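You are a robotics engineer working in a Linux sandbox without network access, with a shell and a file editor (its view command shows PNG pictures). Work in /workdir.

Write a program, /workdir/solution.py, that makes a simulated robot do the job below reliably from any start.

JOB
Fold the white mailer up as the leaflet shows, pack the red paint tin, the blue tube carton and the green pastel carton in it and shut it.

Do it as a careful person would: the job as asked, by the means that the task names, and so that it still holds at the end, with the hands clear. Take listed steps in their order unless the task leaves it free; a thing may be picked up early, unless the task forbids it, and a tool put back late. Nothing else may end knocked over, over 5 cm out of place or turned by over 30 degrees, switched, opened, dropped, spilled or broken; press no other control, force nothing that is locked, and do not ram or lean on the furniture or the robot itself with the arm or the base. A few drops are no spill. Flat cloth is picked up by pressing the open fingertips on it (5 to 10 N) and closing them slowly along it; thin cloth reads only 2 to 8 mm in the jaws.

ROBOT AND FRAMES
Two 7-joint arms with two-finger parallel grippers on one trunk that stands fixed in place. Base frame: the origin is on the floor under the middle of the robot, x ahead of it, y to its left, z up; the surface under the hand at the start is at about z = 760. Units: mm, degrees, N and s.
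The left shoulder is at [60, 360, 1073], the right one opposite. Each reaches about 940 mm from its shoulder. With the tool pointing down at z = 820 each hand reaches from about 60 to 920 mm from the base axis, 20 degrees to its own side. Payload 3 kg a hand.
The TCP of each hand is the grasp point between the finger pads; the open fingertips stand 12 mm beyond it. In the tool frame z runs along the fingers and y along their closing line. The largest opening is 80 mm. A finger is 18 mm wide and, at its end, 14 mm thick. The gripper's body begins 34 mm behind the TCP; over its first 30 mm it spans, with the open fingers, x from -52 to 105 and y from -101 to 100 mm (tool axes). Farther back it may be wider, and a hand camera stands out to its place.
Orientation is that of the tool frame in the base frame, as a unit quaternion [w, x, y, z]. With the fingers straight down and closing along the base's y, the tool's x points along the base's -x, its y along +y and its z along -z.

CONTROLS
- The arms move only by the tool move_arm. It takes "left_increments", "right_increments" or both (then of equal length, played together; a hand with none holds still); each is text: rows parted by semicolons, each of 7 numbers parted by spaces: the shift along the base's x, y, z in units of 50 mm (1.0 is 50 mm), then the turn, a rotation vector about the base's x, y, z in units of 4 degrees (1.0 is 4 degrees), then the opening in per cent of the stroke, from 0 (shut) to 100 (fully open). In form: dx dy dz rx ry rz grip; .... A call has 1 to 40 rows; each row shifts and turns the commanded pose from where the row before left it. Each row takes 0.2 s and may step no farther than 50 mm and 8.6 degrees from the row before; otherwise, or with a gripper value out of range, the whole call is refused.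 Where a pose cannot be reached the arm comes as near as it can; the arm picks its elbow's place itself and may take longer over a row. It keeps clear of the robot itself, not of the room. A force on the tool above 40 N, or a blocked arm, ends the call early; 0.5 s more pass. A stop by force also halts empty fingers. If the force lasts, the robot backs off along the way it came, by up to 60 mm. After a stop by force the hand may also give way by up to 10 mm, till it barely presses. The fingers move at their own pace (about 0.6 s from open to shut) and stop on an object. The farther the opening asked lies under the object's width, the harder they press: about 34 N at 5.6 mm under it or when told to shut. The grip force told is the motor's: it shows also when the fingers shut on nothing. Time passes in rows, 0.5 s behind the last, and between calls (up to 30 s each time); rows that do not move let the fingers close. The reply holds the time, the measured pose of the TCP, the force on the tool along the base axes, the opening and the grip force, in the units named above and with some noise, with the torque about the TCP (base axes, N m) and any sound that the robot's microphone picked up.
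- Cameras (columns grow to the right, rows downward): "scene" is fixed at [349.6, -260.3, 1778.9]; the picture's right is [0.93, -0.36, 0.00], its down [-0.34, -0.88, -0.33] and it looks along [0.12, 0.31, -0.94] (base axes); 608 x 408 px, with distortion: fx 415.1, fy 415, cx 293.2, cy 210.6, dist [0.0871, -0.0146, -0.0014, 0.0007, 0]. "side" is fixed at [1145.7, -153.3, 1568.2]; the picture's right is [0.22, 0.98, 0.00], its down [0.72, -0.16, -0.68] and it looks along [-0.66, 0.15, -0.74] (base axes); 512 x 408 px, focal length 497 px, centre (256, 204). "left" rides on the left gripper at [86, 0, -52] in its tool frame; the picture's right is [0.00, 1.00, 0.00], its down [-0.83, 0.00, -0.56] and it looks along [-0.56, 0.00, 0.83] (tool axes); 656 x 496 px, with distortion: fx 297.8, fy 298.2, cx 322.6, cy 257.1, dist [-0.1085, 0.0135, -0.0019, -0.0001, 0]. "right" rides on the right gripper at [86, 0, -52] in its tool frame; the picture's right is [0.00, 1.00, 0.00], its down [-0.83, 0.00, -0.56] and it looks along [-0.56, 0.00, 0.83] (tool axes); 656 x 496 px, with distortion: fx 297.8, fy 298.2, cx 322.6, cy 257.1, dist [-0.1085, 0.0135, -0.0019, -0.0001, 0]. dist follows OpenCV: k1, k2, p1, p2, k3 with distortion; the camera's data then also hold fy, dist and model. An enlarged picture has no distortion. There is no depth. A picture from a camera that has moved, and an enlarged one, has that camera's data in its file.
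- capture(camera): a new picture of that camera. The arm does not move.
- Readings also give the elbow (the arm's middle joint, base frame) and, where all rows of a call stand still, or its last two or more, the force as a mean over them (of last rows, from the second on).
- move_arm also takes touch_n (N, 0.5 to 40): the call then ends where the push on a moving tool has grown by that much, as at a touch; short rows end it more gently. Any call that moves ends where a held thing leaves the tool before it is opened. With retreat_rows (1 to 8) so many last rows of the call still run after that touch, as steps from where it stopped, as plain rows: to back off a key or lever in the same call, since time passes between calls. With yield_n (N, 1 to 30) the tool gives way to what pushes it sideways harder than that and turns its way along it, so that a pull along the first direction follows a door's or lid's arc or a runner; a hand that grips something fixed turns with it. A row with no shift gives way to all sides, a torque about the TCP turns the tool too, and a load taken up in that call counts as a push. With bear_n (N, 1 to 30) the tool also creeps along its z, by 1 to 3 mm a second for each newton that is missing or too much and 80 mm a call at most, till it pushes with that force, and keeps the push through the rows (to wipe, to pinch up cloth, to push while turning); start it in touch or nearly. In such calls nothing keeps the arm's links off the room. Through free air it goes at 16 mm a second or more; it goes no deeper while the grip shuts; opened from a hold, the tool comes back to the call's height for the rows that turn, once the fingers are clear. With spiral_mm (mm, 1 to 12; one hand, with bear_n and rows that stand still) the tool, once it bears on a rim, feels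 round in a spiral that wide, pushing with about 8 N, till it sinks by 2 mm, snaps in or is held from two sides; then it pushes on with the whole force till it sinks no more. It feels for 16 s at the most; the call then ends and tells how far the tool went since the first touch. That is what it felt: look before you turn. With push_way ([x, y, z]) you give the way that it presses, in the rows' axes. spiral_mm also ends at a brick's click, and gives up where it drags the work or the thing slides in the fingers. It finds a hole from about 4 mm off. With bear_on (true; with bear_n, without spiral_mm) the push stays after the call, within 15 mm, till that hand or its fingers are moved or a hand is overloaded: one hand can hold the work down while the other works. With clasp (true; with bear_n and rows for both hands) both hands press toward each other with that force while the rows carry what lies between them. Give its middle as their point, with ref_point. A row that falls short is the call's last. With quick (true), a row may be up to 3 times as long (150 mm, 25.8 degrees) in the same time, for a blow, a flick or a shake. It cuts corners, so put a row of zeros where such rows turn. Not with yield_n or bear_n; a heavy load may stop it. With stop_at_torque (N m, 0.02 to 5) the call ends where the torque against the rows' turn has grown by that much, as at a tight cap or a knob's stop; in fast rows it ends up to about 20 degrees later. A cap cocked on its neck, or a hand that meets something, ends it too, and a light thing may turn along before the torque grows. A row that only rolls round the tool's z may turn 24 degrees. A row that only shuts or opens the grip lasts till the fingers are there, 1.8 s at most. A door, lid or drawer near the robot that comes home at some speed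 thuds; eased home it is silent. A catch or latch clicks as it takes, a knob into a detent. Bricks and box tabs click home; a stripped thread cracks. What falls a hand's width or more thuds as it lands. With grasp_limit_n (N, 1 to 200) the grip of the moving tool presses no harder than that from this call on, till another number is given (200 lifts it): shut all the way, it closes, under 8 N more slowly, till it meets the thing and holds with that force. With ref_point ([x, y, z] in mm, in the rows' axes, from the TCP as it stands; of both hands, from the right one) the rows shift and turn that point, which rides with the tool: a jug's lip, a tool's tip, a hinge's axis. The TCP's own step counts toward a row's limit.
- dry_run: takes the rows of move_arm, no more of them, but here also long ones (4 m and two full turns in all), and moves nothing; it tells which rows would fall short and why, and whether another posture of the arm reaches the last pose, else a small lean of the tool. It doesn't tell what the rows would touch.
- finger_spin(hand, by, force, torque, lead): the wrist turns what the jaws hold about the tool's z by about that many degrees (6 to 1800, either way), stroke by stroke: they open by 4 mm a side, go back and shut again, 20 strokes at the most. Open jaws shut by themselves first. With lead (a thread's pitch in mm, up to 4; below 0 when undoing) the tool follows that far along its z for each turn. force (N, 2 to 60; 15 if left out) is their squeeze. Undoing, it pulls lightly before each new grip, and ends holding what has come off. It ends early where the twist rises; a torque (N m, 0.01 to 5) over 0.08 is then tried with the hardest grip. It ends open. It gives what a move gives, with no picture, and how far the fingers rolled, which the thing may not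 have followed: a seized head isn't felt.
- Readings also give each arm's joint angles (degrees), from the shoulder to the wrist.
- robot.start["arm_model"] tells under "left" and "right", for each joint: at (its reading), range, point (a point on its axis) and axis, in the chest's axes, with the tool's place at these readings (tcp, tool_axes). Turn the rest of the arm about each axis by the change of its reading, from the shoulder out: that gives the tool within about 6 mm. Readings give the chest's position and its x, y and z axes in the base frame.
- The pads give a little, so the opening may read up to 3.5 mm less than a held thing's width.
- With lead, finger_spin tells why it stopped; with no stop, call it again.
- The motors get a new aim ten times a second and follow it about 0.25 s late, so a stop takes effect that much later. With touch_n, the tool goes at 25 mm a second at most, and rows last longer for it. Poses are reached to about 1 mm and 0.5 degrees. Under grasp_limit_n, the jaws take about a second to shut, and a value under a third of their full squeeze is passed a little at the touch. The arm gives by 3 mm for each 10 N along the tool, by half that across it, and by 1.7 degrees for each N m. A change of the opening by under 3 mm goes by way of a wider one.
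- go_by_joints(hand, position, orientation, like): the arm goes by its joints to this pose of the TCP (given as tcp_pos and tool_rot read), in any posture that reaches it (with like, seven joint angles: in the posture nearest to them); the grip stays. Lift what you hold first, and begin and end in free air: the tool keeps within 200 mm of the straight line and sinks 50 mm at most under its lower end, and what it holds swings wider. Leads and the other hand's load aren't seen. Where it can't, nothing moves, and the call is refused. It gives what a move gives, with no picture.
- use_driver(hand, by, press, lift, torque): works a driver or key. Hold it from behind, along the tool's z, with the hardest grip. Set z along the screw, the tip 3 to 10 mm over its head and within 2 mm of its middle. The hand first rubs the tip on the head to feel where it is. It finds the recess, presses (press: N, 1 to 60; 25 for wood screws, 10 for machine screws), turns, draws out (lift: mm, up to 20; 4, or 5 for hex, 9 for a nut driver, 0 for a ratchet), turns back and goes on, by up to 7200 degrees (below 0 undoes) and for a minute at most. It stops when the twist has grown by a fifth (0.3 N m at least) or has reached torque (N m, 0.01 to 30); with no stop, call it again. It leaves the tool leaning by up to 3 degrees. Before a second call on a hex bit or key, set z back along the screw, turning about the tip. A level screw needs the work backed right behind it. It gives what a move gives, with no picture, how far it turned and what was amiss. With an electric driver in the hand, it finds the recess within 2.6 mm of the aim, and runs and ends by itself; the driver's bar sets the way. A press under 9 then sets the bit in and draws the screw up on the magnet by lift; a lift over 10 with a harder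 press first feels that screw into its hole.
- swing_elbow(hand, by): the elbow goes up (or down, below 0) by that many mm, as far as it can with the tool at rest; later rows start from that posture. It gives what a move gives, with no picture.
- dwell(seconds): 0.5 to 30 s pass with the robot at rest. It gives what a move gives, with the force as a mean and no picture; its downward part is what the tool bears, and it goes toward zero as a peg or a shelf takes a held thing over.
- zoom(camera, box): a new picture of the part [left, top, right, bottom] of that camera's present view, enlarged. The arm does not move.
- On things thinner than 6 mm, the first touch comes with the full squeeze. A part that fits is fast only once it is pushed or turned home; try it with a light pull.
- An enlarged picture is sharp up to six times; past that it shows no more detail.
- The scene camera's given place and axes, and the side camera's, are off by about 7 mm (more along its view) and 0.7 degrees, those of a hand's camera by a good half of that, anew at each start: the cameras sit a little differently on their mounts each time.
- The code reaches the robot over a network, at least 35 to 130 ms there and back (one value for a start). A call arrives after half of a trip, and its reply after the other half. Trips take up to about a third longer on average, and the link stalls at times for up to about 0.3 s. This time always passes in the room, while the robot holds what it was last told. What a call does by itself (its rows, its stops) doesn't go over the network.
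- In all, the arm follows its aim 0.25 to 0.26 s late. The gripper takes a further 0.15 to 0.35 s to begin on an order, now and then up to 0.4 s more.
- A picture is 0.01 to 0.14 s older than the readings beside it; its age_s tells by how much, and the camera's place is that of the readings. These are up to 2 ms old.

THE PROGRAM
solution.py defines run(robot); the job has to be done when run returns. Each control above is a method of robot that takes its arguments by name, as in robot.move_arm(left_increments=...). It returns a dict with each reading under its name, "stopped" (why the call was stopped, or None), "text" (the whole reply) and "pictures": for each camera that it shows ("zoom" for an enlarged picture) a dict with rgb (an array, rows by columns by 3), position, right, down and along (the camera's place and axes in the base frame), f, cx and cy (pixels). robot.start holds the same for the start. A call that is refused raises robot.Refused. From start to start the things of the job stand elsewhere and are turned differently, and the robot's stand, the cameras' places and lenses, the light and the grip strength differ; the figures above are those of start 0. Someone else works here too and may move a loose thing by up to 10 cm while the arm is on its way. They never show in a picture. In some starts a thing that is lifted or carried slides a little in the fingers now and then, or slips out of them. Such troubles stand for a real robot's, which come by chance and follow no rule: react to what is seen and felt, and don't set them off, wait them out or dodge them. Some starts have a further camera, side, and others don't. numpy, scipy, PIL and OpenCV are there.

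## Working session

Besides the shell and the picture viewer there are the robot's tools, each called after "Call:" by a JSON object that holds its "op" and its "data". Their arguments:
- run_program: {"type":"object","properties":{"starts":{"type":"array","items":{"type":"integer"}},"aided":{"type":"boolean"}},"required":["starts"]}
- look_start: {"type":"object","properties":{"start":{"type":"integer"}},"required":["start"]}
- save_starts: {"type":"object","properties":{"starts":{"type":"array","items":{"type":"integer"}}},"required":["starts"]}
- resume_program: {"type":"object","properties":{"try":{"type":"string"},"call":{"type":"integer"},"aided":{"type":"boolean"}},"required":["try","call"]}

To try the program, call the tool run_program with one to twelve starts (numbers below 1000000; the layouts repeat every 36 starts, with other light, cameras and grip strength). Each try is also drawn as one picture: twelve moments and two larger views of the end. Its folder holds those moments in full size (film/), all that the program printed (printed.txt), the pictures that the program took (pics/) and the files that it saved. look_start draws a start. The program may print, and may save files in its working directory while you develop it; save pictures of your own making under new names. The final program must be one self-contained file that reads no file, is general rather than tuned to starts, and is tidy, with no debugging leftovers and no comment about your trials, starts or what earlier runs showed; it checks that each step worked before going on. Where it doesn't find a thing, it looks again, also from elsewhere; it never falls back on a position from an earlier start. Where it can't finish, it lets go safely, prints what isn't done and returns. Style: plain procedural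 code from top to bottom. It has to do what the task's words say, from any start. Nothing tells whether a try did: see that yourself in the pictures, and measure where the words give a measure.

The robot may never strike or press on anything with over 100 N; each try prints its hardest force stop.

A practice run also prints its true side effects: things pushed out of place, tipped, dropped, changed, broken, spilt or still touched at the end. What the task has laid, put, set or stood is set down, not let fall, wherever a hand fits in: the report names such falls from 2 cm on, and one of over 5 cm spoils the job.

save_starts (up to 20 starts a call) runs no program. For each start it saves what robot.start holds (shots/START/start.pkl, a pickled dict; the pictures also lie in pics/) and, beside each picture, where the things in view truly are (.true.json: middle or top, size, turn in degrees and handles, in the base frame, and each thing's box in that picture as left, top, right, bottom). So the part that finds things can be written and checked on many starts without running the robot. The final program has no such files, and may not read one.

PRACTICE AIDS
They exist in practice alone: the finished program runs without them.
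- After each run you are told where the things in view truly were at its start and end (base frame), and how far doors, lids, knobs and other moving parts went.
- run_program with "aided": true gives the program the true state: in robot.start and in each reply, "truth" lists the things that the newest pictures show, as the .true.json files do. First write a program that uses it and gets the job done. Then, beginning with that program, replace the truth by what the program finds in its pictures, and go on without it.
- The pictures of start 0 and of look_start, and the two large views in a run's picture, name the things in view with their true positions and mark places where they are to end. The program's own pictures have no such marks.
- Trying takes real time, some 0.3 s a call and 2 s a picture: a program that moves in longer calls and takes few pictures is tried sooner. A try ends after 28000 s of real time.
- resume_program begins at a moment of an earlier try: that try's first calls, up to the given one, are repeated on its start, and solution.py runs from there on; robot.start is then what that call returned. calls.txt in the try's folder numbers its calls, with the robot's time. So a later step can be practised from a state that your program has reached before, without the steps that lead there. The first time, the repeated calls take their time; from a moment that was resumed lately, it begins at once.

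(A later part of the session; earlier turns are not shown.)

```bash
cd /workdir; cat p1.py; cat p2.py
```

```text
# ---------------------------------------------------------------- pictures

def blur(image, sigma): return cv2.GaussianBlur(image, (0, 0), sigma)
def ramp(a, low, high): return np.clip((a - low) / (high - low), 0, 1).astype(np.float32)


def through(matrix, points):
    q = np.c_[points, np.ones(len(points))] @ matrix.T
    return q[:, :2] / q[:, 2:]


def as_view(s, picture, gap):
    """A hand's picture without distortion, in logarithmic colour, with its fingers (that far apart) masked."""
    K = V((picture['f'], 0, picture['cx']), (0, picture.get('fy', picture['f']), picture['cy']), (0, 0, 1))
    wide = K + V((0, 0, 50), (0, 0, 30), (0, 0, 0))
    rows, columns = picture['rgb'].shape[:2]
    u, v = cv2.initUndistortRectifyMap(K, V(*picture.get('dist', [0] * 5)), None, wide, (columns + 100, rows + 60), cv2.CV_32FC1)
    seen = ((u > 1) & (v > 1) & (u < columns - 2) & (v < rows - 2)).astype(np.uint8)
    lens = V((0, 1, 0), (-.828, 0, -.561), (-.561, 0, .828))
    for side in (1, -1):
        finger = V(*[(x, side * (gap / 2 + y), z) for z, half, back in ((15, 15, 20), (-12, 18, 34), (-32, 24, 64))
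                     for x in (-half, half) for y in (-6, back)])
        pixels = through(wide @ np.c_[lens, lens @ V(-86, 0, 52)], finger)
        cv2.fillConvexPoly(seen, cv2.convexHull(pixels.astype(np.int32)), 0)
    colours = np.log(cv2.remap(picture['rgb'].astype(np.float32), u, v, cv2.INTER_LINEAR) + 6)
    return SimpleNamespace(s=s, K=wide, at=V(*picture['position']), seen=seen, colours=colours,
                           axes=V(picture['right'], picture['down'], picture['along']))


def take_view(s):
    return as_view(s, G.robot.capture(camera=HAND[s])['pictures'][HAND[s]], width(s))


def view_from(x, y, apart, spin, height=340):
    """A view by each hand, the two standing that far to either side of (x, y)."""
    both({s: [(V(x, y - s * apart, TABLE + height), rz(s * spin) @ DOWN, 80), STAY, STAY] for s in HAND})
    return [take_view(s) for s in HAND]


def camera(view, mount=None):
    """The matrix that takes a point of the room into the picture."""
    mount = G.mount[view.s] if mount is None else mount
    R = Rot.from_rotvec(np.radians(mount[:3])).as_matrix() @ view.axes
    return view.K @ np.c_[R, -R @ (view.at + mount[3:] @ view.axes)]


def on_table(P):
    return np.c_[P[:, :2], P[:, 2] * TABLE + P[:, 3]]


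def grid(corner, step):
    return V((step, 0, corner[0]), (0, step, corner[1]), (0, 0, 1))


def plan(view, image, corner, size, step):
    """The image laid out on the table (columns along x, rows along y), and where it is valid."""
    H = on_table(camera(view)) @ grid(corner, step)
    def warp(a): return cv2.warpPerspective(a, H, size, flags=cv2.INTER_LINEAR | cv2.WARP_INVERSE_MAP)
    x, y = np.meshgrid(np.arange(size[0]) * step + corner[0], np.arange(size[1]) * step + corner[1])
    near = np.hypot(x - view.at[0], y - view.at[1]) < 1.6 * (view.at[2] - TABLE)
    return warp(image), (warp(view.seen.astype(np.float32)) > .99) & near


def matches(views, levels):
    """For each two views, the pixels at which they show the same spots of the table's pattern."""
    corner, size, step = (250, -650), (400, 870), 1.5
    patterns, masks, pairs = [], [], []
    for view in views:
        grey, valid = plan(view, view.colours[..., 1], corner, size, step)
        patterns.append(np.clip(128 + 150 * (blur(grey, .8) - blur(grey, 6)), 0, 255).astype(np.uint8))
        masks.append(cv2.erode(valid.astype(np.uint8), np.ones((25, 25)), borderValue=0))
    for i, j in combinations(range(len(views)), 2):
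        a = cv2.goodFeaturesToTrack(patterns[i], 150, .08, 12, mask=masks[i] & masks[j], blockSize=9)
        if a is not None:
            b = cv2.calcOpticalFlowPyrLK(patterns[i], patterns[j], a, None, winSize=(21, 21), maxLevel=levels)[0]
            back = cv2.calcOpticalFlowPyrLK(patterns[j], patterns[i], b, None, winSize=(21, 21), maxLevel=levels)[0]
            good = (np.linalg.norm(back - a, axis=2) < .3) & (np.linalg.norm(b - a, axis=2) < 15)
            pairs.append([(views[k], through(on_table(camera(views[k])) @ grid(corner, step), spots[good]))
                          for k, spots in ((i, a), (j, b))])
    return pairs


def calibrate(views):
    """Find how the cameras sit on the hands: all views have to agree on the table's pattern."""
    usual = np.tile((2, 2, 2, 20, 20, 20), 2)
    def misfit(m):
        mounts = {1: m[:6], -1: m[6:]}
        spots = [[through(np.linalg.inv(on_table(camera(view, mounts[view.s]))), pixels) for view, pixels in pair]
                 for pair in pairs]
        return np.concatenate([(a - b).ravel() for a, b in spots] + [m / usual])
    m = np.zeros(12)
    for levels in (2, 1):
        G.mount = {1: m[:6], -1: m[6:]}
        pairs = matches(views, levels)
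        for scale in (2, .4):
            m = least_squares(misfit, m, loss='cauchy', f_scale=scale, x_scale=usual).x
    G.mount = {1: m[:6], -1: m[6:]}
    return (np.abs(misfit(m)) < .6).sum() > 400


def table_edge(views):
    """The x of the table's front edge: the long line where the dark floor gives way to the bright cloth."""
    steps = []
    for view in views:
        grey, valid = plan(view, view.colours[..., 1], (240, -550), (160, 550), 2)
        steps.append(np.where(valid[:, 4:] & valid[:, :-4], np.clip(grey[:, 4:] - grey[:, :-4], -.5, .5), np.nan))
    steps = np.vstack(steps)
    return 244 + 2 * int(np.argmax(blur(np.nansum(steps, 0) / (np.isfinite(steps).sum(0) + 200), 1)))


# ---------------------------------------------------------------- models and their fit to the pictures

# The blank's panels: the panel it hangs on, its crease (axis and place) and its outline on the side of +x.
PANELS = {
    'floor': (None, 'y', 0, [(88, -54), (88, 54)]),
    'front': ('floor', 'y', -54, [(85, -112.5), (85, -54)]),
    'back': ('floor', 'y', 54, [(85, 54), (85, 113)]),
    'lid': ('back', 'y', 113, [(77.5, 113), (77.5, 217.5)]),
    'flap': ('lid', 'y', 217.5, [(72.8, 217.5), (72.8, 249), (70, 259), (62, 267.5), (51, 270.5)]),
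    'front ear': ('front', 'x', 85, [(85, -57.3), (134.3, -57.3), (134.3, -94.5), (109.5, -109), (85, -110.5)]),
    'back ear': ('back', 'x', 85, [(85, 57.3), (134.3, 57.3), (134.3, 94.5), (109.5, 109), (85, 110.5)]),
    'wing': ('lid', 'x', 77, [(77, 210.5), (127, 193), (127, 160), (115, 141), (102, 126), (85, 116.5), (77, 115.5)]),
    'outer': ('floor', 'x', 88.2, [(88.2, -55.3), (147.3, -55.3), (147.3, 55.3), (88.2, 55.3)]),
    'top': ('outer', 'x', 147.3, [(147.3, -51), (154.2, -51), (154.2, 51), (147.3, 51)]),
    'inner': ('top', 'x', 154.2, [(154.2, -48), (210.3, -48), (212, -38), (212, 38), (210.3, 48), (154.2, 48)])}
FOLDS = [key for name, (parent, axis, _, _) in PANELS.items() if parent
         for key in ([(name, 1), (name, -1)] if axis == 'x' else [name])]


def mailer_faces(state):
    """Both faces of each panel, in the mailer's frame, with the folds at the angles that the state gives."""
    faces, frames = [], {}
    for name, (parent, axis, at, outline) in PANELS.items():
        for s in (1, -1) if axis == 'x' else (0,):
            angle = state.get((name, s) if s else name, 0)
            c, n = cos(angle), sin(angle) * np.sign(at)
            fold = V((c, 0, -n * s), (0, 1, 0), (n * s, 0, c)) if s else V((1, 0, 0), (0, c, -n), (0, n, c))
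            crease = V(s * at, 0, 1.5) if s else V(0, at, 1.5)
            R, t = frames.get((parent, s)) or frames.get((parent, 0)) or (np.eye(3), V(0, 0, 1))
            R, t = frames[name, s] = R @ fold, t + R @ (crease - fold @ crease)
            corners = cv2.convexHull(np.float32([(k * x, y) for x, y in outline for k in ((s,) if s else (1, -1))]))[:, 0]
            faces += [corners @ R[:, :2].T + 3 * R[:, 2] + t, corners[::-1] @ R[:, :2].T + t]
    return faces


def item_faces(state):
    corners = V(*product((-.5, .5), (-.5, .5), (0, 1))) * ITEMS[state['name']] + (0, 0, state['level'])
    return [corners[list(face)] for face in ((1, 5, 7, 3), (0, 4, 5, 1), (4, 6, 7, 5), (6, 2, 3, 7), (2, 0, 1, 3))]


def faces_in_room(state):
    R = rz(state['yaw'])
    return [face @ R.T + place(state) for face in (item_faces if state['name'] in ITEMS else mailer_faces)(state)]


def silhouette(P, faces, shape):
    mask, handedness = np.zeros(shape, np.float32), np.linalg.det(P[:, :3])
    for face in faces:
        q = face @ P[:, :3].T + P[:, 3]
        if q[:, 2].min() > .05 * np.abs(q[:, 2]).max():
            pixels = np.clip(16 * q[:, :2] / q[:, 2:], -1e5, 1e5).astype(np.int32)
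            if cv2.contourArea(pixels, oriented=True) * handedness < 0:
                cv2.fillConvexPoly(mask, pixels, 1, shift=4)
    return mask


def likeness(view, name):
    """How much each pixel looks like the named thing. The card is less yellow than the table and all on it."""
    r, g, b = cv2.split(blur(view.colours, .7))
    if name in ITEMS:
        excess = {'red': r - g - np.abs(g - b), 'blue': b - np.maximum(r, g) + .03, 'green': g - np.maximum(r, b) + .02}
        return ramp(excess[name.split()[0]], .1, .3)
    yellow = (r + g) / 2 - b
    flat, valid = plan(view, np.dstack([yellow, r - g, g]), (G.edge - 20, -500), (140, 330), 3)
    blank = valid & (blur(np.abs(flat - blur(flat, 2)).max(2), 2) < .02) & (flat[..., 2] > np.percentile(flat[valid, 2], 40))
    if blank.sum() > 100:
        G.white[view.s] = np.median(flat[blank], 0)[:2]
    return ramp(np.abs(yellow - G.white[view.s][0]), .09, .03) * ramp(np.abs(r - g - G.white[view.s][1]), .2, .1)


def learnt_likeness(view, state):
    """The same for the mailer, from the colours that this view has within and around its expected outline."""
    r, g, b = cv2.split(blur(view.colours, .7))
    bins = tuple((ramp(a, low, high) * 31).astype(int) for a, low, high in (((r + g) / 2 - b, -.2, .6), (r - g, -.4, .5), (g, 2, 5.6)))
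    mask, shares = silhouette(camera(view), faces_in_room(state), g.shape), []
    for region in (cv2.erode(mask, np.ones((9, 9))), cv2.dilate(mask, np.ones((61, 61))) - cv2.dilate(mask, np.ones((9, 9)))):
        counts = np.zeros((32, 32, 32))
        np.add.at(counts, bins, region * view.seen)
        shares.append(gaussian_filter(counts, .8)[bins] / (counts.sum() + 1))
    return (shares[0] / (shares[0] + shares[1] + 2e-5)).astype(np.float32)


def contrast(image, seen, sigma):
    seen = seen.astype(np.float32)
    return (image - blur(image * seen, sigma) / (blur(seen, sigma) + 1e-3)) * seen


def search(views, maps, state, yaws, reach, step=4):
    """The thing's best place within reach (along x and y) of where the state has it, and its best turn."""
    middle, m = place(state)[:2], (V(*reach) / step).astype(int)
    n = int((1.2 * max(np.linalg.norm(face - place(state), axis=1).max() for face in faces_in_room(state)) + 20) / step)
    flats = [contrast(*plan(view, image, middle - (m + n) * step, tuple(2 * (m + n) + 1), step), 20 / step)
             for view, image in zip(views, maps)]
    cameras = [np.linalg.inv(on_table(camera(view)) @ grid(middle - n * step, step)) @ camera(view) for view in views]
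    found = []
    for yaw in yaws:
        faces = faces_in_room({**state, 'yaw': yaw})
        score = sum(cv2.matchTemplate(flat, silhouette(P, faces, (2 * n + 1, 2 * n + 1)), cv2.TM_CCORR)
                    for flat, P in zip(flats, cameras))
        cell = np.unravel_index(score.argmax(), score.shape)[::-1]
        found.append((score.max(), *middle + (cell - m) * step, yaw))
    return {**state, **dict(zip(('x', 'y', 'yaw'), max(found)[1:]))}


def scorer(views, maps, sigma):
    """A function that tells how well the outline for a state lies on the outline in the pictures."""
    pictures = [(camera(view), contrast(image, view.seen, sigma)) for view, image in zip(views, maps)]
    def score(state):
        faces = faces_in_room(state)
        return sum(float(silhouette(P, faces, image.shape).ravel() @ image.ravel()) for P, image in pictures)
    return score


def refine(views, maps, state, steps):
    """Vary the state's values, in steps from the given sizes down, for as long as the fit gets better."""
    for sigma, scales in ((8, (1, .5)), (2.5, (.25, .12))):
        score = scorer(views, maps, sigma)
        best = score(state)
        for scale in scales:
            for _ in range(8):
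                before = best
                for key, sign in product(steps, (1, -1)):
                    trial = {**state, key: state[key] + sign * scale * steps[key]}
                    value = score(trial)
                    if value > best:
                        best, state = value, trial
                if best == before:
                    break
    return state


def agreement(views, maps, state, weight=1):
    """How much the pictures look like the thing just inside its outline (up to 1), less how much they do just outside."""
    inside, outside = [], []
    for view, image in zip(views, maps):
        mask = silhouette(camera(view), faces_in_room(state), image.shape)
        n = max(1, round(400 / np.linalg.norm(view.at - place(state))))
        for values, spread in ((inside, cv2.erode), (outside, cv2.dilate)):
            values += list(image[(spread(mask, None, iterations=n) != spread(mask, None, iterations=4 * n)) & (view.seen > 0)])
    return np.mean(inside) - weight * np.mean(outside) if min(len(inside), len(outside)) > 100 else 0


def fit_mailer(views, state, reach, turn, unsure=()):
    """The mailer as the views show it near that state, with the folds that are unsure measured anew; or None."""
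    maps = [learnt_likeness(view, state) if reach[0] < 100 else likeness(view, 'mailer') for view in views]
    state = search(views, maps, state, state['yaw'] + np.arange(-turn, turn + 1, 4), reach)
    for _ in range(2):
        maps = [learnt_likeness(view, state) for view in views]
        state = refine(views, maps, state, dict(x=4, y=4, yaw=1.5))
        score = scorer(views, maps, 8)
        for key in unsure:
            angles = range(-72 if key == 'lid' else 0, 115, 6)
            state[key] = max(angles, key=lambda a: score({**state, key: a}) - .1 * abs(a - state[key]))
        walls = () if max(state['outer', s] for s in HAND) > 80 else ('front', 'back')
        loose = [key for key in (*walls, 'flap') if state[key]] + ['lid'] * (state['back'] > 0) + list(unsure)
        state = refine(views, maps, state, {'x': 3, 'y': 3, 'yaw': 1.2, **dict.fromkeys(loose, 4)})
    return state if agreement(views, maps, state) > .42 else None


def fit_item(views, state, reach, least=.6):
    """The item as the views show it within reach of that state; or None. Other things may have its colour."""
    maps = rest = [likeness(view, state['name']) for view in views]
    candidates = []
    while len(candidates) < 5 and all(quality < .85 for quality, _ in candidates):
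        found = state
        for within in (reach, (45, 45)):
            found = search(views, rest, found, range(-90, 90, 10), within, 3)
        found = refine(views, maps, found, dict(x=4, y=4, yaw=5))
        candidates.append((agreement(views, maps, found, .5), found))
        rest = [image * (blur(silhouette(camera(view), faces_in_room(found), image.shape), 5) < .01)
                for view, image in zip(views, rest)]
    quality, found = max(candidates, key=lambda candidate: candidate[0])
    return found if quality > least else None


# ---------------------------------------------------------------- looking

def survey():
    """Look the table over: how the cameras sit, where its edge is, and where the blank and the items lie."""
    views = []
    for turned in (0, 25):
        home(1, -1, elbows=UP)
        for x, apart, spin, height in ((440, 340, 0, 340), (500, 150, 0, 340), (520, 260, 90, 340), (480, 300, 165, 340), (520, 250, 45, 200)):
            views += view_from(x + turned, 0, apart, spin - turned * (spin > 0), height)
        if calibrate(views):
            G.edge = table_edge(views)
            high = [view for view in views if view.at[2] > TABLE + 330]
            flat = dict(dict.fromkeys(FOLDS, 0), name='mailer', x=G.edge + 200, y=0, yaw=0)
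            G.box = fit_mailer(high, flat, (220, 350), 180)
            G.items = {name: fit_item(high, anywhere(name), (200, 680)) for name in ITEMS}
            if G.box and all(G.items.values()):
                return home(1, -1)
    raise Unfinished('the mailer and the three things are not all to be seen')


def anywhere(name):
    return dict(name=name, x=G.edge + 190, y=0, yaw=0, level=0)


def look(*unsure):
    """Find the mailer anew, and measure the folds that are unsure."""
    x, y, _ = place(G.box) + mailer_axes() @ V(0, 0 if G.box['back'] else 55, 0)
    views = []
    for stands in (((-20, 150, 90), (-110, 150, 55), (70, 150, 125)), ((-100, 120, 0), (0, 260, 90))):
        for ahead, apart, spin in stands:
            views += view_from(np.clip(x + ahead, 350, 640), max(y, 30), apart, spin)
        for reach, turn in ((40, 8), (150, 60)):
            box = fit_mailer(views, G.box, (reach, reach), turn, unsure)
            if box:
                G.box = box
                return home(1, -1)
    raise Unfinished('the mailer is not to be seen as it should be')


def look_for(name):
    """Find an item anywhere on the table."""
    views, elbows = [], G.elbows
    home(1, -1, elbows=UP)
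    for x, apart, spin, least in ((G.edge + 120, 340, 0, .8), (G.edge + 120, 150, 0, .8), (520, 260, 90, .8), (500, 340, -50, .6)):
        views += view_from(x, 0, apart, spin)
        item = fit_item(views, anywhere(name), (200, 680), least)
        if item:
            G.items[name] = item
            return home(1, -1, elbows=elbows)
    raise Unfinished('the %s is not to be seen' % name)


# ---------------------------------------------------------------- handling the items

def above(item, tips, grip=None):
    return place(item) + (0, 0, 12 + tips), rz(item['yaw']) @ DOWN, grip


def clearance(item, xs, ys):
    """How far the nearest other item is from a grid of points, given in this item's frame."""
    points = V(*product(xs, ys, (0,))) @ rz(item['yaw']).T + place(item)
    return min(((np.abs((points - place(other)) @ rz(other['yaw'])) - V(*ITEMS[name]) / 2)[:, :2].max(1).min()
                for name, other in G.items.items() if name != item['name']), default=99)


def finger_room(item):
    half = ITEMS[item['name']][1] / 2
    return clearance(item, (-9, 0, 9), (-half - 23, -half - 8, half + 8, half + 23))


def glance(s, waypoint, item, reach):
    """Find the item from the waypoint or, as a glare may hide it there, from places near it. Also gives the view."""
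    p, R, grip = waypoint
    for aside in ((0, 0, 0), (0, -55 * s, -40), (-55, 0, -40)):
        move(s, (p + R @ aside, R, grip), STAY)
        view = take_view(s)
        found = fit_item([view], item, (reach, reach))
        if found:
            break
    return found, view


def sight(s, name, tips, spin):
    """Go over the item and look at it and its neighbours. Tells how far it lies from where the hand has gone, or None."""
    item = G.items[name]
    item['yaw'] = wrap(item['yaw'] - s * spin, 180) + s * spin
    found, view = glance(s, above(item, tips, 80), item, 130)
    for other in list(G.items.values()):
        if other is not item and tips > 100 and np.linalg.norm(place(other) - place(item)) < 200:
            G.items[other['name']] = fit_item([view], other, (130, 130), .85) or other
    if found:
        found['yaw'] = wrap(found['yaw'] - item['yaw'], 180) + item['yaw']
        G.items[name] = found
    return found and np.linalg.norm(place(found) - place(item))


def push_free(s, name):
    """Push the item along its length to where the fingers have room beside it."""
    item, half = G.items[name], ITEMS[name][0] / 2
    def moved(d): return dict(item, x=item['x'] + d * cos(item['yaw']), y=item['y'] + d * sin(item['yaw']))
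    def merit(d):
        behind = clearance(item, -np.sign(d) * (half + V(5, 23)), (-19, 0, 19))
        ahead = clearance(item, np.sign(d) * half + np.linspace(0, d, 6), (-20, 0, 20))
        return (min(2, behind), 60 < moved(d)['x'] - G.edge < 270, min(0, ahead) + min(12, finger_room(moved(d))),
                np.linalg.norm(place(moved(d)) - place(G.box)) - 1.5 * abs(d))
    d = max((d for d in range(-120, 121, 10) if abs(d) > 20), key=merit)
    start = -np.sign(d) * (half + 14)
    move(s, above(moved(start), 90, 8), above(moved(start), 28))
    if not move(s, above(moved(start), 6), step=5, touch_n=4):
        move(s, above(moved(start + d + 5 * np.sign(d)), 6), step=6, touch_n=10)
        G.items[name] = moved(d)
    move(s, (G.aim[s][0] + place(moved(-4 * np.sign(d))) - place(item), None, None), shift(s, (0, 0, 120)))


def pick(s, name, tips, spin):
    """Grip the item across its middle and lift it a little."""
    missed = 0
    for _ in range(9):
        off = sight(s, name, 150, spin)
        if off is None:
            look_for(name)
        elif off < 25 and (missed > 1 or finger_room(G.items[name]) < 2):
            push_free(s, name)
            missed = 0
        elif off < 25:
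            off = sight(s, name, 60, spin)
            if off is None or off > 6:
                move(s, shift(s, (0, 0, 90)))
                continue
            item, wide = G.items[name], ITEMS[name][1]
            move(s, above(item, 28, wide + 16))
            if not move(s, above(item, tips), step=5, touch_n=4):
                move(s, opening(0), STAY, STAY)
                if wide - 5 < width(s) < wide + 2:
                    return move(s, above(item, 30), step=15, carrying=True)
            move(s, opening(wide + 24), STAY, shift(s, (0, 0, 120)))
            missed += 1
    raise Unfinished('the %s cannot be picked up' % name)


def check_held(s, name):
    if width(s) < ITEMS[name][1] - 6:
        raise Mishap('the %s slipped out' % name)


def out_of_the_way(item):
    length, wide, _ = ITEMS[item['name']]
    reach = (length * abs(sin(item['yaw'])) + wide * abs(cos(item['yaw']))) / 2
    gap = place(item) - place(G.box) - mailer_axes() @ V(0, 55, 0)
    return abs(item['y'] - LINE / 2) > 365 + LINE / 2 + reach and abs(gap[1]) > 240 + reach and np.linalg.norm(gap) > 250 + reach


def park(name):
    """Set the item down toward the table's end, clear of the folding."""
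    item = G.items[name]
    s = -1 if item['y'] > (place(G.box) + mailer_axes() @ V(0, 55, 0))[1] else 1
    spots = [dict(item, x=G.edge + x, y=-s * y, yaw=0) for x in range(75, 240, 30) for y in range(400, 620, 20)]
    spots = [spot for spot in spots if out_of_the_way(spot)
             and all(np.linalg.norm(place(spot) - place(G.items[other])) > 115 for other in ITEMS if other != name)]
    spot = min(spots, key=lambda spot: np.linalg.norm(place(spot) - place(item)) + abs(spot['y']))
    pick(s, name, 5, 20)
    move(s, above(spot, 30), step=25, carrying=True)
    check_held(s, name)
    move(s, above(spot, 5.5), step=5, touch_n=4, carrying=True)
    move(s, opening(width(s) + 16), STAY, STAY, above(spot, 130))
    G.items[name] = spot


def clear_room():
    """Move aside the items that lie where the mailer is folded."""
    for _ in range(9):
        home(1, -1, elbows=ASLANT)
        names = [name for name in ITEMS if not out_of_the_way(G.items[name])]
        if not names:
            return
        name = max(names, key=lambda name: (min(3, finger_room(G.items[name])), abs(G.items[name]['y'])))
        try:
            park(name)
        except Mishap as trouble:
            print('Moving the %s aside: %s' % (name, trouble))
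            back_off()
            look_for(name)
    raise Unfinished('there is no room to fold the mailer')


def in_box(s, name):
    """Whether the hand sees the item lying in the mailer."""
    expected = dict(G.items[name], x=G.box['x'], y=G.box['y'], level=G.level)
    found, _ = glance(s, pose(s, (0, -20, 170), 20, grip=80), expected, 60)
    return found and (np.abs(mailer_axes().T @ (place(found) - place(G.box))) < (66, 42, 1)).all()


def pack(s, name):
    """Lay the item lengthwise on what is in the mailer. The hand leans to the front to pass the lid."""
    low = max(26.5, G.level + 13)
    def at(x, y, z): return pose(s, (x, y, z), 90, 12)
    pick(s, name, 7, 75)
    move(s, at(230, -20, 40), at(170, -5, 98), at(0, -5, 98), at(0, 7, low + 16), step=35, carrying=True)
    check_held(s, name)
    move(s, at(0, 8.5, low), step=4, touch_n=4, carrying=True)
    move(s, opening(width(s) + 6), STAY, STAY, at(0, 4, low + 24), at(0, -8, 90), at(0, -40, 130), step=30)
```

```bash
cd /workdir; cut -c1-260 runs/040_start577/calls.txt | sed -n 150,367p | head -240; ls runs/040_start577/pics | tail -30
```

```text
150 274.8 s capture
151 274.8 s capture
152 277.6 s move_arm
153 277.8 s capture
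154 277.8 s capture
155 283.6 s move_arm
156 287.8 s move_arm
157 292.7 s move_arm
158 294.4 s move_arm
159 295.2 s go_by_joints
160 296.1 s go_by_joints
161 298.4 s move_arm
162 298.5 s capture
163 298.6 s capture
164 300.5 s move_arm
165 300.6 s capture
166 300.6 s capture
167 303.4 s move_arm
168 303.5 s capture
169 303.5 s capture
170 308.9 s move_arm
171 309.7 s go_by_joints
172 310.4 s go_by_joints
173 314.2 s move_arm
174 316.9 s move_arm
175 318.7 s move_arm
176 319.4 s go_by_joints
177 320.2 s go_by_joints
178 322.4 s move_arm
179 322.4 s capture
180 322.5 s capture
181 324.5 s move_arm
182 324.5 s capture
183 324.6 s capture
184 327.4 s move_arm
185 327.4 s capture
186 327.5 s capture
187 333.1 s move_arm
188 333.8 s go_by_joints
189 334.6 s go_by_joints
190 339.2 s move_arm
191 340.6 s move_arm
192 341.9 s move_arm
193 344.7 s move_arm
194 353.2 s move_arm
195 355.0 s move_arm
196 357.0 s move_arm
197 358.1 s move_arm
198 359.7 s move_arm
199 368.1 s move_arm
200 369.6 s move_arm
201 370.9 s move_arm
202 372.7 s move_arm
203 373.8 s go_by_joints
204 376.6 s move_arm
205 378.3 s move_arm
206 379.1 s go_by_joints
207 379.9 s go_by_joints
208 382.0 s move_arm
209 382.1 s capture
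210 382.1 s capture
211 384.1 s move_arm
212 384.1 s capture
213 384.2 s capture
214 387.0 s move_arm
215 387.0 s capture
216 387.1 s capture
217 393.9 s move_arm
218 394.6 s go_by_joints
219 395.4 s go_by_joints
220 400.1 s move_arm
221 401.5 s move_arm
222 402.8 s move_arm
223 405.6 s move_arm
224 414.1 s move_arm
225 415.7 s move_arm
226 417.7 s move_arm
227 418.9 s move_arm
228 420.4 s move_arm
229 428.8 s move_arm
230 430.4 s move_arm
231 431.7 s move_arm
232 433.8 s move_arm
233 435.1 s go_by_joints
234 437.9 s move_arm
235 439.7 s move_arm
236 440.4 s go_by_joints
237 442.6 s move_arm
238 442.6 s capture
239 442.7 s capture
240 444.7 s move_arm
241 444.8 s capture
242 444.8 s capture
243 447.6 s move_arm
244 447.6 s capture
245 447.7 s capture
246 454.4 s move_arm
247 455.1 s go_by_joints
248 455.9 s go_by_joints
249 460.8 s move_arm
250 462.2 s move_arm
251 463.5 s move_arm
252 467.3 s move_arm
253 474.4 s move_arm
254 477.8 s move_arm
255 479.0 s move_arm
256 480.6 s move_arm
257 482.1 s move_arm
258 485.3 s move_arm
259 488.2 s move_arm
260 494.4 s move_arm
261 498.2 s move_arm
262 499.5 s move_arm
263 501.2 s move_arm
264 503.5 s move_arm
265 506.9 s move_arm
266 509.4 s move_arm
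267 512.8 s move_arm
268 515.5 s move_arm
269 518.9 s move_arm
270 521.2 s move_arm
271 523.7 s move_arm
272 526.3 s move_arm
273 528.8 s move_arm
274 529.6 s go_by_joints
275 530.4 s go_by_joints
276 532.5 s move_arm
277 532.6 s capture
278 532.7 s capture
279 534.6 s move_arm
280 534.7 s capture
281 534.7 s capture
282 537.5 s move_arm
283 537.6 s capture
284 537.6 s capture
285 543.3 s move_arm
286 544.1 s go_by_joints
287 544.8 s go_by_joints
288 549.4 s move_arm
289 550.7 s move_arm
290 552.1 s move_arm
291 555.6 s move_arm
292 562.8 s move_arm
293 570.9 s move_arm
294 573.0 s move_arm
295 575.4 s move_arm
296 578.7 s move_arm
297 581.2 s move_arm
298 584.6 s move_arm
299 587.2 s move_arm
300 590.5 s move_arm
301 592.9 s move_arm
302 594.6 s move_arm
303 595.9 s go_by_joints
304 598.7 s move_arm
305 600.4 s move_arm
306 601.2 s go_by_joints
307 602.0 s go_by_joints
308 604.1 s move_arm
309 604.2 s capture
310 604.2 s capture
311 606.2 s move_arm
312 606.3 s capture
313 606.3 s capture
314 609.1 s move_arm
315 609.1 s capture
316 609.2 s capture
317 614.9 s move_arm
318 615.7 s go_by_joints
319 616.5 s go_by_joints
320 621.0 s move_arm
321 622.3 s move_arm
322 623.7 s move_arm
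323 627.5 s move_arm
324 634.6 s move_arm
325 642.8 s move_arm
326 644.2 s move_arm
327 645.2 s move_arm
328 647.7 s move_arm
329 650.4 s move_arm
330 652.5 s move_arm
331 654.7 s move_arm
332 656.8 s move_arm
333 659.4 s move_arm
334 661.5 s move_arm
335 664.4 s move_arm
336 666.6 s move_arm
337 668.7 s move_arm
338 672.1 s move_arm
339 675.0 s move_arm
340 678.4 s move_arm
341 680.9 s move_arm
342 682.6 s move_arm
343 684.7 s go_by_joints
344 687.5 s move_arm
345 689.2 s move_arm
346 690.0 s go_by_joints
347 690.8 s go_by_joints
348 692.9 s move_arm
349 693.0 s capture
350 693.1 s capture
351 695.1 s move_arm
352 695.1 s capture
353 695.2 s capture
354 697.9 s move_arm
355 698.0 s capture
356 698.1 s capture
357 703.9 s move_arm
358 704.7 s go_by_joints
359 705.4 s go_by_joints
360 706.4 s move_arm
361 707.8 s move_arm
362 708.7 s move_arm
363 709.5 s go_by_joints
364 710.4 s move_arm
365 711.8 s move_arm
366 712.7 s move_arm
367 713.5 s go_by_joints
323_left.json
323_left.png
325_right.json
325_right.png
326_left.json
326_left.png
354_right.json
354_right.png
355_left.json
355_left.png
357_right.json
357_right.png
358_left.json
358_left.png
360_right.json
360_right.png
361_left.json
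361_left.png
396_right.json
396_right.png
397_left.json
397_left.png
399_right.json
399_right.png
400_left.json
400_left.png
402_right.json
402_right.png
403_left.json
403_left.png
```

View /workdir/runs/040_start577/film.png

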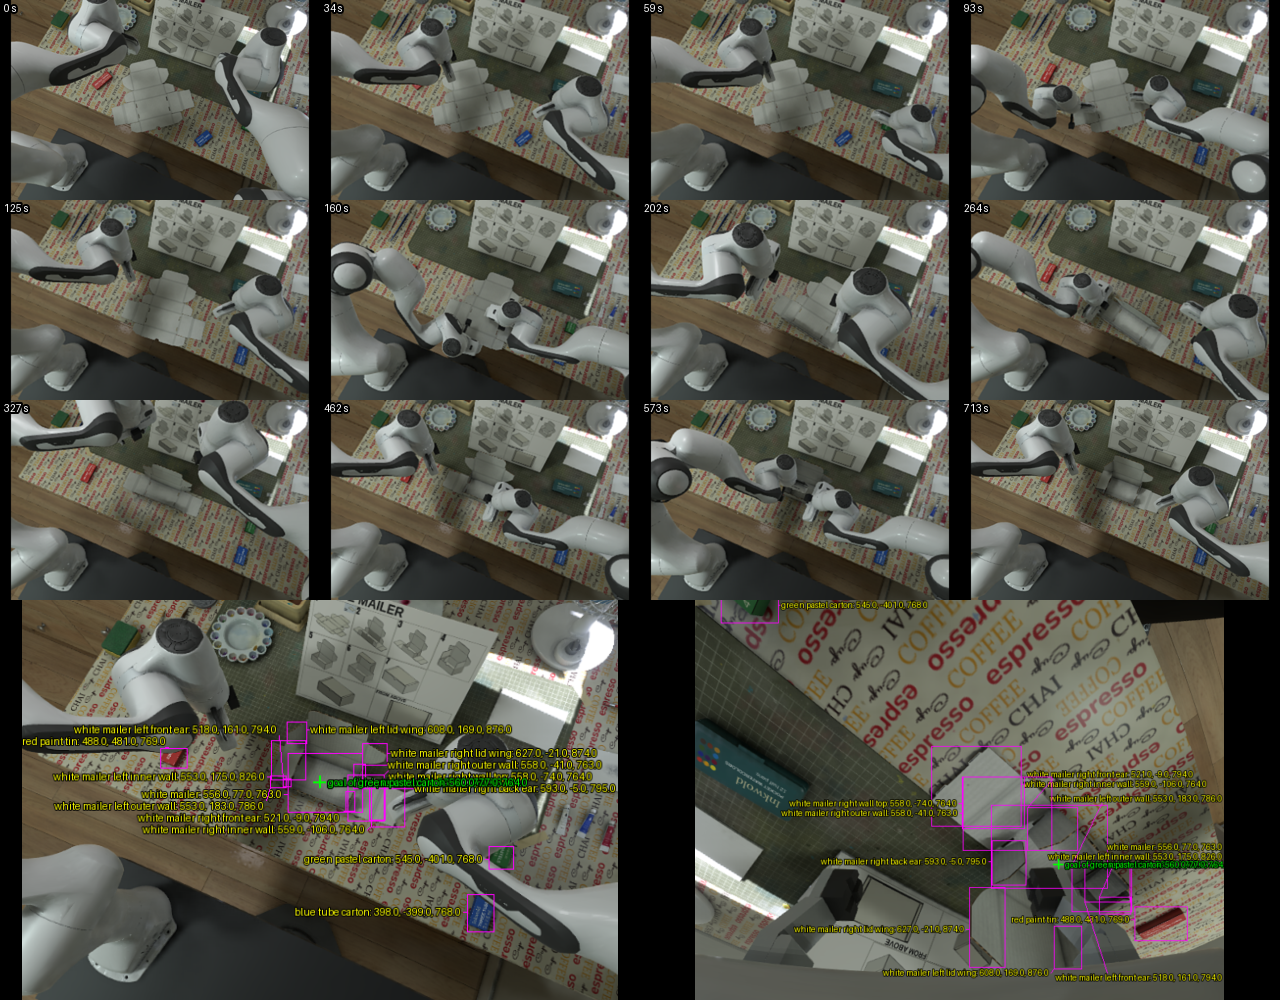

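```bash
cd /workdir; ls runs/040_start577/pics | grep png | tr '\n' ' '; cat s1.py; cat mk.sh; cat lk.py | head -40; cat dv.py | head -60
```

```text
000_left.png 000_right.png 000_scene.png 000_side.png 003_right.png 004_left.png 007_right.png 008_left.png 010_right.png 011_left.png 014_right.png 015_left.png 017_right.png 018_left.png 026_left.png 028_left.png 041_right.png 043_right.png 055_right.png 058_right.png 086_right.png 087_left.png 089_right.png 090_left.png 092_right.png 093_left.png 105_right.png 106_left.png 109_right.png 110_left.png 112_right.png 113_left.png 130_right.png 131_left.png 133_right.png 134_left.png 136_right.png 137_left.png 145_right.png 146_left.png 148_right.png 149_left.png 151_right.png 152_left.png 177_right.png 178_left.png 180_right.png 181_left.png 183_right.png 184_left.png 194_right.png 195_left.png 197_right.png 198_left.png 200_right.png 201_left.png 212_right.png 213_left.png 215_right.png 216_left.png 219_right.png 220_left.png 245_right.png 246_left.png 248_right.png 249_left.png 251_right.png 252_left.png 277_right.png 278_left.png 280_right.png 281_left.png 283_right.png 284_left.png 319_right.png 320_left.png 322_right.png 323_left.png 325_right.png 326_left.png 354_right.png 355_left.png 357_right.png 358_left.png 360_right.png 361_left.png 396_right.png 397_left.png 399_right.png 400_left.png 402_right.png 403_left.png D.override=False
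#!/bin/bash
cat p0.py p1.py p2.py p3.py dev.py "$@" > solution.py
import sys,glob,pickle,numpy as np
from scipy.spatial.transform import Rotation as Rot
def sh(k): k=k.replace('white mailer ',''); return ''.join(w[0] for w in k.split()) if ' ' in k else k
f=lambda v:'('+' '.join('%.0f'%x for x in v).replace('-0','0')+')'
for run in sorted(glob.glob('runs/%s*'%sys.argv[1])):
    D=pickle.load(open(sorted(glob.glob(run+'/**/dump.pkl',recursive=True))[-1],'rb')); print(run[5:])
    last={}
    for i,d in enumerate(D):
        T={sh(t['name']):t for t in d.get('truth',[])}; last.update(T)
        if d['tag']=='lock_side' and D[i-1]['tag']=='lock_side' and (D[i-2]['tag']=='lock_side') <= (len(sys.argv)>2) and D[i-3]['tag']!='lock_side':
            s=d['hands'][0]; h='right' if s==1 else 'left'; c=h[0]; m=last['wm']
            e=d['R'].T@(m['centre']-d['c'])
            print('  ',d['n'],c,' '.join('%s=%.1f'%(k,last[k]['now']) for k in('bw','fw',c+'be',c+'fe',c+'ow',c+'wt',c+'iw')),'F',f(d['R'].T@d[h+'_wrist_force']*(s,1,1)),'w%.1f'%d[h+'_gripper_width'],'e(%.1f %.1f %.1f)'%(e[0]*s,e[1],(m['yaw']-np.degrees(np.arctan2(d['R'][1,0],d['R'][0,0]))+180)%360-180),d.get('heard',''), '->',D[i+1].get('heard',''),D[i+2].get('heard',''))
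# dv.py run_start a b keys [p]   : angles (and poses with p) from dump
import sys,glob,pickle,numpy as np
from scipy.spatial.transform import Rotation as Rot
D=pickle.load(open(sorted(glob.glob('runs/%s/**/dump.pkl'%sys.argv[1],recursive=True))[-1],'rb'))
a,b=int(sys.argv[2]),int(sys.argv[3]); keys=sys.argv[4].split(','); P=len(sys.argv)>5
def sh(k): k=k.replace('white mailer ',''); return ''.join(w[0] for w in k.split()) if ' ' in k else k
f=lambda v:'('+' '.join('%.0f'%x for x in v).replace('-0','0')+')'
for d in D:
    if not a<=d['n']<=b: continue
    T={sh(t['name']):t for t in d.get('truth',[])}; o='%d%s:'%(d['n'],d['tag'])
    for k in keys:
        t=T.get(k)
        o+=' -' if t is None else ' %.0f'%t['now'] if 'now' in t else ' '+f(d['R'].T@(t['centre']-d['c']))+'%.0f/%.0f'%((t['yaw']-np.degrees(np.arctan2(d['R'][1,0],d['R'][0,0]))+180)%360-180,t.get('tilt',0))
    if P:
        for s in d['hands']:
            h='right' if s==1 else 'left'; q=d[h+'_tool_rot']; R=Rot.from_quat([*q[1:],q[0]]).as_matrix()
            o+=' %s%s F%s w%.1f'%(h[0],f(d['R'].T@(d[h+'_tcp_pos']+12*R[:,2]-d['c'])*(s,1,1)),f(d['R'].T@d[h+'_wrist_force']*(s,1,1)),d[h+'_gripper_width'])
        if d['stopped']: o+=' STOP'+('' if 'touch_n' in d['kw'] else d['stopped'][9:75])
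    print(o,end='\n' if P else ' | ')
```

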